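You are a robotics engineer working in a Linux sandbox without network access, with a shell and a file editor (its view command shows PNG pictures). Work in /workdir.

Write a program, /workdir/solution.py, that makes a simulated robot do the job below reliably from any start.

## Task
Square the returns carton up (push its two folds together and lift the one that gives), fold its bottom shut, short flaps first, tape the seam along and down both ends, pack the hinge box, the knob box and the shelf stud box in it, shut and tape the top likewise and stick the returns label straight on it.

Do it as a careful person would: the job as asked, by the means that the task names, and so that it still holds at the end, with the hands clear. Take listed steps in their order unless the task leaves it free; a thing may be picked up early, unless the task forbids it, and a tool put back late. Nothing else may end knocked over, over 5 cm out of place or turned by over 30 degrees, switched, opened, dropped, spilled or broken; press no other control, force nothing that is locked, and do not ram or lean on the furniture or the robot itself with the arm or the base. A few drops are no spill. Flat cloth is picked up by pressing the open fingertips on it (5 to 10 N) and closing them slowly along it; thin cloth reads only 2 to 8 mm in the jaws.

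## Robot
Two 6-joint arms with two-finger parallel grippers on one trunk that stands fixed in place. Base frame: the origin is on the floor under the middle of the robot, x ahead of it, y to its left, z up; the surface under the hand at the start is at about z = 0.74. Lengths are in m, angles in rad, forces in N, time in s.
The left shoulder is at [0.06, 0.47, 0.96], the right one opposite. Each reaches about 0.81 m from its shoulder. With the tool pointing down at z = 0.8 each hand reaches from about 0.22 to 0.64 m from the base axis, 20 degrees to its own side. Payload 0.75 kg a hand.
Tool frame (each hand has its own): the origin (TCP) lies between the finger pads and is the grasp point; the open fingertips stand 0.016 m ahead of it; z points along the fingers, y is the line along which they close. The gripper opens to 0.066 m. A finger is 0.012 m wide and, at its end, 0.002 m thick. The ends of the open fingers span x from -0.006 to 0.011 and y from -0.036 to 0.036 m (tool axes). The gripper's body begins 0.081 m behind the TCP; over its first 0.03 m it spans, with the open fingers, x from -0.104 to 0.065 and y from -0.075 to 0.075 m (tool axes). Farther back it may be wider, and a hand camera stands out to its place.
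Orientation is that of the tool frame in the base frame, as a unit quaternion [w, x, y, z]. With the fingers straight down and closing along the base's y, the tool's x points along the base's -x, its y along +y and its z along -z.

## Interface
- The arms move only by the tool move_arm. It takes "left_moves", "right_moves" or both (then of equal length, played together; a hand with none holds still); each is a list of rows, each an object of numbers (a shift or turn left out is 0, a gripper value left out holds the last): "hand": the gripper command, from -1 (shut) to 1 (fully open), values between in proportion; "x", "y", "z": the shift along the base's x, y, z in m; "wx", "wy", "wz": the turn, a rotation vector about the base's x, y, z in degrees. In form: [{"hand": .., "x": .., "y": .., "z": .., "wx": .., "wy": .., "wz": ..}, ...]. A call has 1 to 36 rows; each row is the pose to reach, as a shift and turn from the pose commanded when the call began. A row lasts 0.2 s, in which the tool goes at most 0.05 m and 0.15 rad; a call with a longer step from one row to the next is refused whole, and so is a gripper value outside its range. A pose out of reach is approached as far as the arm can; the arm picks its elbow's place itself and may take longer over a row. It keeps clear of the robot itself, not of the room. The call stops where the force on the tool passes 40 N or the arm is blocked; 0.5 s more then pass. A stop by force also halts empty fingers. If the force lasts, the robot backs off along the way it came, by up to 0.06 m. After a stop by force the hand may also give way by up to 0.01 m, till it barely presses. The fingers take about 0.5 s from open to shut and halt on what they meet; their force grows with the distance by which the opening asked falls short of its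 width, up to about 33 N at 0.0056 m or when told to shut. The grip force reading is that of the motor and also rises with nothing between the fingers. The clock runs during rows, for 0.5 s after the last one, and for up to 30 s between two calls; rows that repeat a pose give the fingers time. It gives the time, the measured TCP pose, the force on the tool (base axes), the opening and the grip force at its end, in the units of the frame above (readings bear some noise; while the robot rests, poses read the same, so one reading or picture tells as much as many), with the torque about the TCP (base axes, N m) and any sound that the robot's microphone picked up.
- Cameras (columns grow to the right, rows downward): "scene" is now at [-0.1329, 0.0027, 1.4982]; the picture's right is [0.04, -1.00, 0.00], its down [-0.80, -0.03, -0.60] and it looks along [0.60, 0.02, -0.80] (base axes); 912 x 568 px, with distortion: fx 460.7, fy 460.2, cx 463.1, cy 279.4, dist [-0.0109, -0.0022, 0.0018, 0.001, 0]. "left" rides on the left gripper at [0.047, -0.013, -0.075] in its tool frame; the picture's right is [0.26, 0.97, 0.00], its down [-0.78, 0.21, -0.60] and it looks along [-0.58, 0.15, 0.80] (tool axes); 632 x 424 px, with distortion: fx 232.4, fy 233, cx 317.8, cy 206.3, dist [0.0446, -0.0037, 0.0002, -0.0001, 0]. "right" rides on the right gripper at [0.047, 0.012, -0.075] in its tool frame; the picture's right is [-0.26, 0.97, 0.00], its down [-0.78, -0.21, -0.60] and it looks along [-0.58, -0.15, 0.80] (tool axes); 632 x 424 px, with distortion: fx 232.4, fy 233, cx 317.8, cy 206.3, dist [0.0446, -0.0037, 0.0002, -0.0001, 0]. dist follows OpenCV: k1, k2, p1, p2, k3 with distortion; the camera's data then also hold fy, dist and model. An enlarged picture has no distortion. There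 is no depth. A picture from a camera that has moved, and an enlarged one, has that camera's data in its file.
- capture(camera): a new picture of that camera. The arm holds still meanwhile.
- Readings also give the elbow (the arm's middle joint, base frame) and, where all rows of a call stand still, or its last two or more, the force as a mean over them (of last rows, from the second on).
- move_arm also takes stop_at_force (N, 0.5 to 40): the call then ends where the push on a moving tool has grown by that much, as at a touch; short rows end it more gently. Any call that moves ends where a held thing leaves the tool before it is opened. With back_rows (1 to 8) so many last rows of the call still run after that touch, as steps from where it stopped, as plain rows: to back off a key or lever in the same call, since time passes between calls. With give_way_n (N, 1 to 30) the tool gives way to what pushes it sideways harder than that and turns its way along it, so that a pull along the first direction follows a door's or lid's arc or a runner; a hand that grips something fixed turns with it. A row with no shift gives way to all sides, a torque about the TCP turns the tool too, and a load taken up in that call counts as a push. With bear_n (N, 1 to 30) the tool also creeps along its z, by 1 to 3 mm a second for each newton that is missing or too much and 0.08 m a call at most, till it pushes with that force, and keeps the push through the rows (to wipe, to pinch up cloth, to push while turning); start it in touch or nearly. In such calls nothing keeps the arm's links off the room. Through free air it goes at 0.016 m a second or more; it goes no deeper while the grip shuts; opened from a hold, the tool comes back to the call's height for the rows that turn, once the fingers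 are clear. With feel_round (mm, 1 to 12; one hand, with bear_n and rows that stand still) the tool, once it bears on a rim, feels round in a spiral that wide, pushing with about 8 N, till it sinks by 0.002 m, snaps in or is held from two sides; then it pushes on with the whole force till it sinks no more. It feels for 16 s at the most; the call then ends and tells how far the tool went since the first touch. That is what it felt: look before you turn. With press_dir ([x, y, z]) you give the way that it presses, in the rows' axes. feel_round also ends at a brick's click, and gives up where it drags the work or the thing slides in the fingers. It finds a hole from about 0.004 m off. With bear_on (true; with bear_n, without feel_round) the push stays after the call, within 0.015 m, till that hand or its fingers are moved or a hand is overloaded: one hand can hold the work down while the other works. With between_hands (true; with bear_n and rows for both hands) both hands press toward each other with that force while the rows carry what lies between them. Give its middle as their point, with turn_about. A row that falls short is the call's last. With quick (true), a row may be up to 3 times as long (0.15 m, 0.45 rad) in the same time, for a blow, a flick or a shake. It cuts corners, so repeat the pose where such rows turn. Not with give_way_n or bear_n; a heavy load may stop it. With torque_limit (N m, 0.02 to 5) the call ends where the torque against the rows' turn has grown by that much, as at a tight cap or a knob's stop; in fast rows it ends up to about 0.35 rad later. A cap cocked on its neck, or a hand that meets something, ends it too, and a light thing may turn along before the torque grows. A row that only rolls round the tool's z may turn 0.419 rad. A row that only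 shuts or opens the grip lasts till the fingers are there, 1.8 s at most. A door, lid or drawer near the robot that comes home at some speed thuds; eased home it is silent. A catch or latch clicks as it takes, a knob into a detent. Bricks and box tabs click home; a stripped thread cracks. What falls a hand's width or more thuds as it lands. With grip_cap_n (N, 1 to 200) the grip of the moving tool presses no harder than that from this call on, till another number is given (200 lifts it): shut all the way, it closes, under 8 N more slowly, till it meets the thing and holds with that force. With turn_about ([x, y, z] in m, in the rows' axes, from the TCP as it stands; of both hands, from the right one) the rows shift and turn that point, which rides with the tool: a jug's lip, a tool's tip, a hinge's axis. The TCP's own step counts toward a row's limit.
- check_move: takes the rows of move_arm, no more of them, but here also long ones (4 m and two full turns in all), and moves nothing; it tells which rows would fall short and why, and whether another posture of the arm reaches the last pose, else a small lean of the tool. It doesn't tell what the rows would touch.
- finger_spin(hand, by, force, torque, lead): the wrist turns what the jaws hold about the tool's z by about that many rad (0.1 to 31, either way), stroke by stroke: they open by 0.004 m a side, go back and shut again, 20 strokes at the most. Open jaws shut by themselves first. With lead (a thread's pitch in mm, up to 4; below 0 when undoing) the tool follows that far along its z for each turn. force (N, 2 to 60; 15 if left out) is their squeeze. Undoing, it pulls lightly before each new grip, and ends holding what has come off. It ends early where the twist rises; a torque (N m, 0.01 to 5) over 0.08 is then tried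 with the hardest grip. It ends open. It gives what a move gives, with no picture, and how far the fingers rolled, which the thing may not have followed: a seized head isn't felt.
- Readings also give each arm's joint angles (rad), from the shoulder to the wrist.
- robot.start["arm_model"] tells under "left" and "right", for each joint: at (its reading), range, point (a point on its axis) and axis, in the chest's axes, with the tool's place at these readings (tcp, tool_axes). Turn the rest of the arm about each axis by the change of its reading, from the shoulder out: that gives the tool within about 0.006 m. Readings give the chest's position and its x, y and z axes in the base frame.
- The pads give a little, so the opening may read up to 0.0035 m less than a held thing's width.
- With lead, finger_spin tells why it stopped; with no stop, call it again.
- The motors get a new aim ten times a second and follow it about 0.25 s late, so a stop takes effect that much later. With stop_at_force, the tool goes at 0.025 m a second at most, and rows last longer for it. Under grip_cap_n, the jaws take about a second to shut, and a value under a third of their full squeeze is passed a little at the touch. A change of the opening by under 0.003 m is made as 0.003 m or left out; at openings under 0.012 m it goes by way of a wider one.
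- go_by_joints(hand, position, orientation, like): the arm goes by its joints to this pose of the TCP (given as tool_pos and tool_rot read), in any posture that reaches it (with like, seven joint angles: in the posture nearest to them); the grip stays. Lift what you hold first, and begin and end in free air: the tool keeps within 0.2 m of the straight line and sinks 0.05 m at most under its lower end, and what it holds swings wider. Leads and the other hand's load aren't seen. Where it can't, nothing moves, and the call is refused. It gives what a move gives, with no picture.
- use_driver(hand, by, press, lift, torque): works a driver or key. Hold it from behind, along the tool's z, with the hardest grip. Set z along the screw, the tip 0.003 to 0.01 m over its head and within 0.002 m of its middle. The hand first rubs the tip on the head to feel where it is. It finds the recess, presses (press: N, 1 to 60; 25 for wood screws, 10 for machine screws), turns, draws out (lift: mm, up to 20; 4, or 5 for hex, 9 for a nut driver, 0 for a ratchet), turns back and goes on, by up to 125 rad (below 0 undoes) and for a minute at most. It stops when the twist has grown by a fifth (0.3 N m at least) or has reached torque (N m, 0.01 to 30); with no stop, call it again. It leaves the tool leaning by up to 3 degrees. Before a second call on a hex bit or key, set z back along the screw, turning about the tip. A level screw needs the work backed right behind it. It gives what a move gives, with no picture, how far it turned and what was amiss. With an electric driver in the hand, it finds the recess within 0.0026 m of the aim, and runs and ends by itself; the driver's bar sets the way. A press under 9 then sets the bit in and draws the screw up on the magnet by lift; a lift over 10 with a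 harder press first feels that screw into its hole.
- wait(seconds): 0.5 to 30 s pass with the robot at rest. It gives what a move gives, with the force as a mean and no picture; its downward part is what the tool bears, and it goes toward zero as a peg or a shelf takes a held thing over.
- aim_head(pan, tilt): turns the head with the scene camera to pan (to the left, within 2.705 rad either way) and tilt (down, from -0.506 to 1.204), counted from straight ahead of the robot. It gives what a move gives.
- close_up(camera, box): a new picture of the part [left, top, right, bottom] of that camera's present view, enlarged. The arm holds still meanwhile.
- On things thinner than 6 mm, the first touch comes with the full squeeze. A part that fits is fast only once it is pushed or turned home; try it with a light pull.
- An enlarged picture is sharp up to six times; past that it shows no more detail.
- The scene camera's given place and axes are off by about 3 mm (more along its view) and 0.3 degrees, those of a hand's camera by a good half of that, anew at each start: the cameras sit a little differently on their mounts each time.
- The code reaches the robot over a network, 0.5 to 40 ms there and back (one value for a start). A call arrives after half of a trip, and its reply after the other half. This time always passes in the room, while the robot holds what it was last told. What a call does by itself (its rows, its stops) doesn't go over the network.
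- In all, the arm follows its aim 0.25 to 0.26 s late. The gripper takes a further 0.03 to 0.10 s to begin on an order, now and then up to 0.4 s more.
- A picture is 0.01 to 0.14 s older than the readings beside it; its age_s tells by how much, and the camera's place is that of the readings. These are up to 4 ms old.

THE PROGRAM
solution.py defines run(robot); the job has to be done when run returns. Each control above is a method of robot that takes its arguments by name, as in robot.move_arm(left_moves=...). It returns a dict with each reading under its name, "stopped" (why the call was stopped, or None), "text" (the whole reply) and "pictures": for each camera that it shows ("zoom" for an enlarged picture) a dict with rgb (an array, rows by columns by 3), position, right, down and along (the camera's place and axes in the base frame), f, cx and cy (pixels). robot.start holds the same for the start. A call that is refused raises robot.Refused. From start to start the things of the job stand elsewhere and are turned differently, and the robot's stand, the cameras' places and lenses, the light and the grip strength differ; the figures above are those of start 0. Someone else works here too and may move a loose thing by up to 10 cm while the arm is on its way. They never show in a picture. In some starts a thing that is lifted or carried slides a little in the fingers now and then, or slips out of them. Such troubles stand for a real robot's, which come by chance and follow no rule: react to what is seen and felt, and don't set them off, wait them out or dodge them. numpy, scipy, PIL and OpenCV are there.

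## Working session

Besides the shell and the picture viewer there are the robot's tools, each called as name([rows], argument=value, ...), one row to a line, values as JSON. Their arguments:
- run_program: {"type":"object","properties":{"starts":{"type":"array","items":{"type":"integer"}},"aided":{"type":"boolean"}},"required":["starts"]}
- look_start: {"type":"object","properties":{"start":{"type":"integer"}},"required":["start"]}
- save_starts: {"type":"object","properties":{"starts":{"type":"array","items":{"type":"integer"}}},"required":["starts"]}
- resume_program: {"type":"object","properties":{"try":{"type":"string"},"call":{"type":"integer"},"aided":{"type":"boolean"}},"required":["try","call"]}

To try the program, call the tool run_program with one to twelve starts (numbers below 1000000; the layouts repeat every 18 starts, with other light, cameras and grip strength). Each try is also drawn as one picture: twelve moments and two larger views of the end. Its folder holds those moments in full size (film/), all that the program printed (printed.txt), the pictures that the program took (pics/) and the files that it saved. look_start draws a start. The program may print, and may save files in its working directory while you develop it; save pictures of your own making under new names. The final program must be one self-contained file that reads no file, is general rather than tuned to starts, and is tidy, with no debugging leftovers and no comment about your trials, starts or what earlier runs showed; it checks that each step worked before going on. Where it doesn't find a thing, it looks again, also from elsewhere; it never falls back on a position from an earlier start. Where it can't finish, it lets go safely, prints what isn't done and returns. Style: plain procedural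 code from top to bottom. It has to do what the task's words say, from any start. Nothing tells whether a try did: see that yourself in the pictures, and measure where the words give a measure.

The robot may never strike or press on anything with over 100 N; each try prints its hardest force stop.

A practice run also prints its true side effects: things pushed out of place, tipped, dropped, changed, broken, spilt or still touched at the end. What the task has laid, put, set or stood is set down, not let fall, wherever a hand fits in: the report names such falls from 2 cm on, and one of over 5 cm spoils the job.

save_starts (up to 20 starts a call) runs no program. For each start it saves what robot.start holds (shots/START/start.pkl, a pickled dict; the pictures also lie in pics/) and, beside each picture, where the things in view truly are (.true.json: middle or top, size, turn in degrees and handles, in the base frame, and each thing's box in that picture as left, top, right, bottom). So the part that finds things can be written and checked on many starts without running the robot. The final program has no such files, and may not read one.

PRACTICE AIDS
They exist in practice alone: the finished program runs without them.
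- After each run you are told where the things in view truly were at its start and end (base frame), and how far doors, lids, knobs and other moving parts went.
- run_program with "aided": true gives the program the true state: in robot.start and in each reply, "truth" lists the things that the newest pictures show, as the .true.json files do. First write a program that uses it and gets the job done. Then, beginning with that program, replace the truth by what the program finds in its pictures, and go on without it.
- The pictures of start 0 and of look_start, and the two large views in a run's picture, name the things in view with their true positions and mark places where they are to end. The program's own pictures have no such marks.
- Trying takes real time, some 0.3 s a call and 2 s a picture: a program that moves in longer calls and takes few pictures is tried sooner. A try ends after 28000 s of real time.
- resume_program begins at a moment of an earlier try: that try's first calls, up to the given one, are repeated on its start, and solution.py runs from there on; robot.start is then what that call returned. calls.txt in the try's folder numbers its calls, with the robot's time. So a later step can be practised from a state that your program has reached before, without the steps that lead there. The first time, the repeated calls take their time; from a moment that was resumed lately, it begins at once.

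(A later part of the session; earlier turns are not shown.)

```bash
cd /workdir; ls dev | head -150
```

```text
bx1.py
bx2.py
cc.pkl
cc1.py
cc2.py
cc3.pkl
cc3.py
cf1.py
cf2.py
cf3.npy
cf3.py
cf4.py
cf5.py
clib.py
dr.py
drawings.pkl
e1.py
e10.py
e11.py
e12.py
e13.py
e14.py
e15.py
e16.py
e17.py
e18.py
e19.py
e2.py
e20.py
e21.py
e22.py
e23.py
e24.py
e25.py
e26.py
e27.py
e28.py
e29.py
e3.py
e30.py
e31.py
e32.py
e33.py
e34.py
e35.py
e36.py
e37.py
e38.py
e39.py
e4.py
e40.py
e41.py
e42.py
e43.py
e44.py
e45.py
e46.py
e5.py
e6.py
e7.py
e8.py
e9.py
fr1.py
fr2.py
fr3.py
g1.py
g2.py
g3.py
g4.py
g5.py
g6.py
glib.py
gs.py
gs2.py
harness.py
harness_old.py
hc1.py
hc2.py
hc3.py
hc4.py
hc5.py
hc6.py
kin.py
layouts.pkl
lb.pkl
lb1.py
lb2.py
lb3.pkl
lb3.py
lb4.py
lb5.py
ld.py
lib0.py
mklay.py
pl1.py
pl2.py
pl3.py
pl4.py
pl5.py
pl6.py
pv.py
rt1.py
rt2.py
rt3.py
s1.py
sg.pkl
sg1.py
sg2.pkl
sg2.py
sol105.py
src_099
src_107
src_114
src_135
src_138
src_140
src_147
src_148
src_150
su1.py
t.py
tips.pkl
vt1.py
vt2.py
vt3.py
w1.py
w2.py
wallstat.py
why.py
ws2.py
ws3.py
x1.py
```

```bash
cd /workdir
cat src/a_base.py
```

```text
"""Squares up, packs, tapes and labels a returns carton with two arms.

Lengths are in metres and angles in degrees, joint angles in radians. A pose is
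(TCP position, tool axes as columns, gripper command or None). For the carton,
u runs along its seam and n points to the left of u. A step that cannot go on
raises RuntimeError; run() then lets go and prints what is left undone.
"""
import cv2
import numpy as np
from scipy.optimize import least_squares, minimize
from scipy.spatial.transform import Rotation

X, Y, Z = np.eye(3)
FLAT = np.array([1.0, 1.0, 0.0])
HANDS = ('left', 'right')
SIDE = {'left': 1, 'right': -1}
TABLE = 0.74

# The arm: upper arm, forearm, wrist to TCP, and the bend in the upper arm.
UPPER, FORE, TOOL, BEND = 0.3059, 0.3, 0.2, 0.1974
REACH = 0.601
TIP = np.array([0.0, 0.0, 0.016])
TIP_EDGE = np.array([0.011, 0.0, 0.016])
FINGERTIP = np.array([0.001, 0.0338, 0.015])
FINGER_END = np.array([(s * x, y, z) for s in (1, -1) for x, y, z in (
    (0.003, 0.033, 0.016), (0.003, 0.0348, 0.016), (0.0145, 0.033, -0.02), (0.0145, 0.0465, -0.02))])
GRIPPER = np.array(
    [(x, s * y, z) for s in (1, -1) for x, y, z in (
        (0.03, 0.075, -0.081), (-0.03, 0.075, -0.081), (0.03, 0.075, -0.105), (-0.03, 0.075, -0.105),
        (0, 0.075, -0.081), (0.065, 0.025, -0.075), (-0.104, 0.022, -0.081), (-0.12, 0.022, -0.14), (-0.065, 0.022, -0.1),
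        (0.04, 0.04, -0.16), (0.04, 0.04, -0.23), (-0.04, 0.04, -0.23))])
FINGERS = np.array(
    [(x, s * y, z) for s in (1, -1) for x, y, z in (
        (0.002, 0.003, 0.016), (0.002, 0.013, -0.02), (0.025, 0.018, -0.055), (-0.025, 0.018, -0.055))])

# The robot, its last readings, the commanded poses and all that has been seen.
S = {}


# ---------------------------------------------------------------- geometry

def vec(*values):
    return np.array(values, float)


def unit(v):
    return np.asarray(v, float) / np.linalg.norm(v)


def sin(degrees):
    return np.sin(np.radians(degrees))


def cos(degrees):
    return np.cos(np.radians(degrees))


def heading(degrees):
    return vec(cos(degrees), sin(degrees), 0)


def bearing(v):
    return np.degrees(np.arctan2(v[1], v[0]))


def wrap(degrees, period=360):
    return (degrees + period / 2) % period - period / 2


def turn(axis, degrees):
    return Rotation.from_rotvec(unit(axis) * np.radians(degrees)).as_matrix()


def turn_between(a, b):
    """Rotation vector (radians) that takes axes a to axes b."""
    return Rotation.from_matrix(b @ a.T).as_rotvec()


def part_turn(a, b, share):
    return Rotation.from_rotvec(turn_between(a, b) * share).as_matrix() @ a


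def at_height(p, z):
    return vec(p[0], p[1], z)


def axes(z, x):
    """Tool axes with the fingers along z and the tool's x as near to x as can be."""
    z = unit(z)
    x = unit(x - z * (x @ z))
    return np.column_stack([x, np.cross(z, x), z])


def leaning(way, lean):
    """Fingers down, tipped by lean toward the level direction way, closing across it."""
    return axes(way * sin(lean) - Z * cos(lean), -way * cos(lean) - Z * sin(lean))


def tip_at(point, R, grip=None, spot=TIP):
    """The pose that puts a spot of the tool on a point."""
    return point - R @ spot, R, grip


def shifted(pose, by):
    return pose[0] + by, pose[1], pose[2]


def gripping(pose, grip):
    return pose[0], pose[1], grip


def jaws(width):
    """Gripper command for an opening."""
    return float(np.clip(width / 0.033 - 1, -1, 1))


# ------------------------------------------------- kinematics and clearance

def shoulder(hand):
    return vec(0.06, 0.47 * SIDE[hand], 0.96)


def joints(hand, P, R):
    """Azimuth, the slopes of upper arm and forearm and the three wrist angles; and the wrist's distance."""
    wrist = P - TOOL * R[..., 2] - shoulder(hand)
    reach = np.linalg.norm(wrist, axis=-1)
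    d = np.clip(reach, 0.05, UPPER + FORE - 1e-4)
    azimuth = np.arctan2(wrist[..., 1], wrist[..., 0])
    slope = np.arctan2(np.hypot(wrist[..., 0], wrist[..., 1]), wrist[..., 2])
    upper = slope - np.arccos((UPPER ** 2 + d * d - FORE ** 2) / (2 * UPPER * d))
    fore = slope + np.arccos((FORE ** 2 + d * d - UPPER ** 2) / (2 * FORE * d))
    base = Rotation.from_euler('ZY', np.stack([azimuth, fore], -1).reshape(-1, 2)).as_matrix()
    M = np.swapaxes(base.reshape(azimuth.shape + (3, 3)), -1, -2) @ R
    return np.stack([azimuth, upper, fore, np.arctan2(M[..., 1, 2], M[..., 0, 2]),
                     np.arccos(np.clip(M[..., 2, 2], -1, 1)), np.arctan2(M[..., 2, 1], -M[..., 2, 0])], -1), reach


def tool_poses(hand, q):
    R = (Rotation.from_euler('ZY', q[:, [0, 2]]) * Rotation.from_euler('ZYZ', q[:, 3:])).as_matrix()
    out = UPPER * np.sin(q[:, 1]) + FORE * np.sin(q[:, 2])
    up = UPPER * np.cos(q[:, 1]) + FORE * np.cos(q[:, 2])
    return shoulder(hand) + np.stack([out * np.cos(q[:, 0]), out * np.sin(q[:, 0]), up], -1) + TOOL * R[..., 2], R


def block(centre, yaw, length, width, top):
    """An obstacle that stands on the table."""
    return vec(centre[0], centre[1], yaw, length / 2, width / 2, top)


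def distance(points, blocks):
    """Distance of each point from the nearest block, below zero inside."""
    nearest = np.full(points.shape[:-1], 1.0)
    for x, y, yaw, a, b, top in blocks:
        dx, dy = points[..., 0] - x, points[..., 1] - y
        gaps = np.stack([np.abs(dx * cos(yaw) + dy * sin(yaw)) - a,
                         np.abs(dy * cos(yaw) - dx * sin(yaw)) - b, points[..., 2] - top])
        nearest = np.minimum(nearest, np.sqrt((np.maximum(gaps, 0) ** 2).sum(0)) + np.minimum(gaps.max(0), 0))
    return nearest


def clearance(points, blocks, shifts):
    """Least distance of the points from the blocks, up to 0.04, for each level shift of them all."""
    least = np.full(len(shifts), 0.04)
    for one in blocks:
        low = points[points[:, 2] < one[5] + 0.04]
        if len(low) and len(shifts):
            least = np.minimum(least, distance(low + shifts[:, None], [one]).min(1))
    return least


def obstacles(*but):
    return [b for name, blocks in S['blocks'].items() if name not in but for b in blocks]


def hand_points(poses, load=()):
    """Points on the gripper, and on what it holds, for each pose."""
    clouds = []
    for p, R, grip in poses:
        fingers = FINGERS + np.sign(FINGERS) * Y * 0.0165 * (1 + (1 if grip is None else grip))
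        clouds.append(p + np.vstack([GRIPPER, fingers, np.reshape(load, (-1, 3))]) @ R.T)
    return np.array(clouds)


def ease(hand, poses, blocks=(), shifts=np.zeros((1, 3)), load=()):
    """Least margin of the poses to the arm's limits and to the blocks, for each shift of them all."""
    P = np.array([pose[0] for pose in poses]) + shifts[:, None]
    q, reach = joints(hand, P, np.array([pose[1] for pose in poses]))
    margin = np.min([REACH - reach, reach - 0.206, 0.15 * (3.0 - np.abs(q[..., 3])),
                     0.15 * (3.0 - np.abs(q[..., 5])), 0.15 * (2.17 - q[..., 4]), 0.15 * (q[..., 4] - 0.15),
                     0.15 * (1.21 + BEND - q[..., 1])], axis=(0, 2))
    hopeful = margin > -0.02
    points = hand_points(poses, load).reshape(-1, 3)
    margin[hopeful] = np.minimum(margin[hopeful], clearance(points, blocks, shifts[hopeful]))
    return margin


def easiest(hand, ways, blocks, enough=0.02):
    """The margin of the way, a list of poses, that suits the arm best, and its number; earlier ones go first."""
    margins = [min(ease(hand, way, blocks)[0], enough) for way in ways]
    return max(margins), int(np.argmax(margins))


# ------------------------------------------------------------------ motion

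def require(condition, trouble):
    if not condition:
        raise RuntimeError(trouble)


def call(control, **arguments):
    robot = S['robot']
    try:
        reply = getattr(robot, control)(**arguments)
    except robot.Refused as refusal:
        raise RuntimeError('the robot refused %s: %s' % (control, refusal))
    if 'left_tool_pos' in reply:
        S['reading'] = reply
    return reply


def as_read(hand):
    w, x, y, z = S['reading'][hand + '_tool_rot']
    return vec(*S['reading'][hand + '_tool_pos']), Rotation.from_quat([x, y, z, w]).as_matrix(), None


def offset(hand, pose, sign=1):
    """Where the hand truly is when its motors read this pose; with sign -1, what they read when it is there."""
    q = joints(hand, *pose[:2])[0]
    P, R = tool_poses(hand, np.array([q, q + sign * S['joint offsets'][hand]]))
    return pose[0] + P[1] - P[0], R[1], pose[2]


def measured(hand):
    return offset(hand, as_read(hand))


def opening(hand):
    return S['reading'][hand + '_opening']


def force(hand):
    return vec(*S['reading'][hand + '_contact_force'])


def untrimmed(hand):
    (p, R), (dp, dR) = S['command'][hand], S['trim'][hand]
    return p - dp, dR.T @ R, None


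def aim(hand, by=(0, 0, 0), grip=None):
    """The pose that the hand was last sent to, shifted by some."""
    p, R, _ = offset(hand, untrimmed(hand))
    return p + by, R, grip


def lag(hand):
    """How far the working point, the TCP or the tape gun's roller, is held back from its command."""
    spot = roller_in_hand() if S['busy'][hand] == 'tape gun' else np.zeros(3)
    (p, R), (at, has, _) = S['command'][hand], as_read(hand)
    return p - at + (R - has) @ spot


def within_reach(hand, p, R):
    wrist = p - TOOL * R[:, 2] - shoulder(hand)
    return p - wrist * max(1 - (REACH - 0.004) / np.linalg.norm(wrist), 0)


def take_stock(hands, fell_short):
    """After a stop the command is the measured pose; after a row that fell short it has to be set so."""
    for hand in hands:
        S['command'][hand], S['trim'][hand] = as_read(hand)[:2], (np.zeros(3), np.eye(3))
        if fell_short:
            try:
                call('go_by_joints', hand=hand, position=list(S['reading'][hand + '_tool_pos']),
                     orientation=list(S['reading'][hand + '_tool_rot']), like=list(S['reading'][hand + '_joint angles']))
            except RuntimeError as refusal:
                print(refusal)


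def drive(ways, speed=0.2, spin=40, **options):
    """Takes the hands through poses, as their motors read them, straight and in step. False if they stopped short."""
    rows = {hand: [] for hand in ways}
    last = {hand: S['command'][hand] for hand in ways}
    for i in range(max(map(len, ways.values()))):
        goals = {}
        for hand, way in ways.items():
            p, R, grip = way[min(i, len(way) - 1)]
            R = S['trim'][hand][1] @ R
            goals[hand] = within_reach(hand, p + S['trim'][hand][0], R), R, grip
        steps = max(1, int(np.ceil(5 * max(
            max(np.linalg.norm(p - last[hand][0]) / speed,
                np.degrees(np.linalg.norm(turn_between(last[hand][1], R))) / spin)
            for hand, (p, R, _) in goals.items()) - 1e-6)))
        for hand, (p, R, grip) in goals.items():
            p0, R0 = last[hand]
            rows[hand] += [(p0 + (p - p0) * k / steps, part_turn(R0, R, k / steps), grip) for k in range(1, steps + 1)]
            last[hand] = p, R
    for first in range(0, max(map(len, rows.values())), 36):
        arguments = {}
        for hand in ways:
            p0, R0 = S['command'][hand]
            arguments[hand + '_moves'] = [
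                dict(zip(('x', 'y', 'z', 'wx', 'wy', 'wz'), np.r_[p - p0, np.degrees(turn_between(R0, R))].tolist()),
                     **({} if grip is None else {'hand': float(grip)}))
                for p, R, grip in rows[hand][first:first + 36]]
        reply = call('move_arm', **arguments, **options)
        S['stopped'] = reply['stopped']
        if reply['stopped'] or 'short by' in reply['text']:
            take_stock(HANDS if reply['stopped'] else ways, not reply['stopped'])
            return False
        for hand in ways:
            S['command'][hand] = rows[hand][first:first + 36][-1][:2]
    return True


def move(left=None, right=None, **options):
    """Takes each hand to a pose or through a list of them."""
    return drive({hand: [offset(hand, pose, -1) for pose in (way if isinstance(way, list) else [way])]
                  for hand, way in zip(HANDS, (left, right)) if way}, **options)


def move_both(pairs, **options):
    return move([pair[0] for pair in pairs], [pair[1] for pair in pairs], **options)


def nudge(hands, by, **options):
    return move(**{hand: aim(hand, by) for hand in hands}, **options)


def grip(hands, command, squeeze=200):
    return move(**{hand: [aim(hand, grip=command)] * 5 for hand in hands}, grip_cap_n=squeeze)


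def retrim(hand, dp, dR=np.eye(3)):
    """Adds to the offset that the hand's later poses get, and gives the pose to send it to anew."""
    goal = aim(hand)
    S['trim'][hand] = S['trim'][hand][0] + dp, dR @ S['trim'][hand][1]
    return goal


def settle(hands):
    """Trims the command until the soft arm reads where it was sent."""
    for _ in range(2):
        goals = {}
        for hand in hands:
            (p, R, _), (at, has, _) = aim(hand), measured(hand)
            if np.linalg.norm(p - at) > 0.003 or np.linalg.norm(turn_between(has, R)) > 0.03:
                goals[hand] = retrim(hand, np.clip(p - at, -0.035, 0.035), R @ has.T)
        if not goals:
            return
        move(**goals)


def ease_off():
    """Drops what made up for a load; what stays makes up for the arms' own weight."""
    for hand in HANDS:
        S['trim'][hand] = Z * 0.008, S['trim'][hand][1]


def relief(hand, most):
    """The lift that eases a hand which bears down with more than this force."""
    return Z * 0.0003 * max(force(hand)[2] - most, 0)


def bear_through(pairs, most):
    """Takes both hands through their poses under a load, making up for their give. False if that passes most."""
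    for pair in pairs:
        if not move_both([pair], speed=0.06) or max(np.linalg.norm(lag(hand)) for hand in HANDS) > most:
            return False
        for hand in HANDS:
            retrim(hand, 0.7 * (aim(hand)[0] - measured(hand)[0]))
    return True


def lower(hand, pose, slack=0.009):
    """Feels its way down to a pose, making up for the arm's drift. False if something holds the hand up."""
    for _ in range(16):
        miss = pose[0] - measured(hand)[0]
        if miss[2] > -0.002 or lag(hand)[2] < -0.015 or force(hand)[2] > 18:
            break
        move(**{hand: (aim(hand)[0] + miss * FLAT * 0.7 + Z * max(miss[2], -0.009), pose[1], None)}, speed=0.05)
    retrim(hand, aim(hand)[0] - measured(hand)[0])
    return miss[2] > -slack


def posture(hand, pose, bent_back=False):
    """Joint angles for a pose, with the wrist bent the usual way or back."""
    q = joints(hand, *pose[:2])[0]
    return np.r_[q[:3], q[3] - np.pi * np.sign(q[3]), -q[4], q[5] - np.pi * np.sign(q[5])] if bent_back else q


def swing(hand, a, b):
    """Poses, a row apart, from one posture to another with all joints turning evenly."""
    P, R = tool_poses(hand, np.linspace(a, b, 101))
    turns = Rotation.from_matrix(R[1:] @ np.swapaxes(R[:-1], 1, 2)).magnitude()
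    rows = np.cumsum(np.r_[0, np.maximum(np.linalg.norm(np.diff(P, axis=0), axis=1) / 0.045, turns / 0.14)])
    shares = np.interp(np.linspace(0, rows[-1], int(rows[-1]) + 2)[1:], rows, np.linspace(0, 1, 101))
    return [(p, R, None) for p, R in zip(*tool_poses(hand, a + np.outer(shares, b - a)))]


def raised(hand, pose, by):
    """The pose lifted, and drawn in toward the shoulder as far as the reach demands."""
    wrist = pose[0] + Z * by - TOOL * pose[1][:, 2] - shoulder(hand)
    excess = np.hypot(*wrist[:2]) - np.sqrt(max((REACH - 0.005 - 0.15 * by) ** 2 - wrist[2] ** 2, 0.04))
    return shifted(pose, Z * by - unit(wrist * FLAT) * max(excess, 0)) if by else pose


def route(hand, goal):
    """A way to the goal over all obstacles: back and up as far as needed, across and down."""
    start, load, bent_back = untrimmed(hand), S['load'][hand], S['reading'][hand + '_joint angles'][5] < 0
    blocks = obstacles() + [block(X, 0, 4, 4, TABLE)]
    room = lambda clouds: distance(clouds, blocks).min(1)
    thirds = lambda rows: np.concatenate([rows[:-1] + np.diff(rows, axis=0) * k / 3 for k in (1, 2, 3)])
    lifts = ((0, 0), (0.05, 0), (0.04, 0.04), (0.1, 0), (0.1, 0.04), (0.17, 0), (0.16, 0.04), (0.25, 0))
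    best = None
    for ends in sorted(((a, b) for a in lifts for b in lifts), key=np.sum):
        over = [raised(hand, shifted(pose, -back * pose[1][:, 2]), up) for pose, (up, back) in zip((start, goal), ends)]
        stations = [posture(hand, start, bent_back), posture(hand, over[0], bent_back),
                    posture(hand, over[1]), posture(hand, goal)]
        way = [start] + [pose for a, b in zip(stations, stations[1:]) if (a != b).any() for pose in swing(hand, a, b)] + [goal]
        places = thirds(np.array([pose[0] for pose in way]))
        wanted = [room(hand_points([pose], load)) - 0.004 + 0.25 * np.linalg.norm((places - pose[0]) * FLAT, axis=1)
                  for pose in (start, goal)]
        trailing = np.clip(places[:, 2] - max(start[0][2], goal[0][2]), 0, 0.028)[:, None, None] * Z
        lack = np.maximum(np.minimum(np.minimum(*wanted), 0.03) - room(thirds(hand_points(way, load)) - trailing), 0)
        fault = np.linalg.norm(lack) - 3 * min(ease(hand, over)[0] + 0.02, 0)
        if best is None or fault < best[0] - 0.002:
            best = fault, way
        if fault < 0.002:
            break
    return [gripping(pose, goal[2]) for pose in best[1][1:]]


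def travel(left=None, right=None, exact=True):
    """Brings the hands to poses in free air; where an arm falls short of a row, it goes on from there."""
    goals = {hand: goal for hand, goal in zip(HANDS, (left, right)) if goal}
    for _ in range(3):
        for hand in goals:
            S['trim'][hand] = Z * (GUN_SAG if S['busy'][hand] == 'tape gun' else 0), np.eye(3)
        if drive({hand: route(hand, offset(hand, goal, -1)) for hand, goal in goals.items()}, 0.24, 42):
            return settle(goals if exact else [])
        require(not any(word in str(S['stopped']) for word in ('force', 'something')), 'an arm has met something on its way')
    require(all(np.linalg.norm(measured(hand)[0] - goal[0]) < 0.025 for hand, goal in goals.items()), 'an arm falls short')


def rest_pose(hand):
    out = heading(35 * SIDE[hand])
    return at_height(shoulder(hand) + out * 0.27, 1.03), leaning(out, 0), 1


def stand_clear(hands=HANDS):
    if hands:
        travel(**{hand: rest_pose(hand) for hand in hands}, exact=False)


def press(hands, depth, most=0.1, hardest=20):
    """Lowers the hands from free air until each has stalled and is held back by depth. False if one meets nothing.

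    An arm at rest may stick for the first 0.02 of its command, so that much is not taken for a touch.
    """
    held, step = {hand: -0.02 for hand in hands}, max(depth / 2, 0.004)
    while most > 0:
        steps = {hand: np.clip(depth - held[hand], 0.003, step) for hand in hands
                 if (held[hand] < depth - 0.001 or lag(hand)[2] > -depth / 2) and force(hand)[2] < hardest}
        if not steps:
            return True
        before, most = {hand: lag(hand)[2] for hand in steps}, most - max(steps.values())
        if not move(**{hand: aim(hand, -Z * steps[hand]) for hand in steps}, speed=0.05):
            break
        for hand in steps:
            grown = before[hand] - lag(hand)[2]
            held[hand] = held[hand] + grown if grown > steps[hand] * 0.45 or held[hand] > 0.006 else 0
    return False


def pinch_between(way, depth):
    """Brings the hands together, the right one along way, until what is between them holds them back by depth."""
    held = 0
    for _ in range(8):
        before = (lag('right') - lag('left')) @ way
        move(aim('left', -way * 0.003), aim('right', way * 0.003), speed=0.05)
        grown = (lag('right') - lag('left')) @ way - before
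        held = held + grown if grown > 0.0036 or held > 0.005 else 0
        if held > depth:
            return


def start_up(robot):
    S.update(robot=robot, reading=robot.start, load={hand: () for hand in HANDS},
             busy={hand: None for hand in HANDS}, misses={'flap': 0, 'label': 0})
    S['gun in hand'], S['gun astray'], S['flaps'] = GUN_AS_TAKEN, False, (0, 0)
    S['eye offsets'], S['joint offsets'] = np.zeros(6), {hand: np.zeros(6) for hand in HANDS}
    S['command'] = {hand: as_read(hand)[:2] for hand in HANDS}
    S['trim'] = {hand: (np.zeros(3), np.eye(3)) for hand in HANDS}
    S['blocks'] = {'robot': [block((-0.1, 0), 0, 0.578, 1.4, 0.834)]
                   + [block(shoulder(hand), 0, 0.14, 0.14, 1.0) for hand in HANDS]}
```

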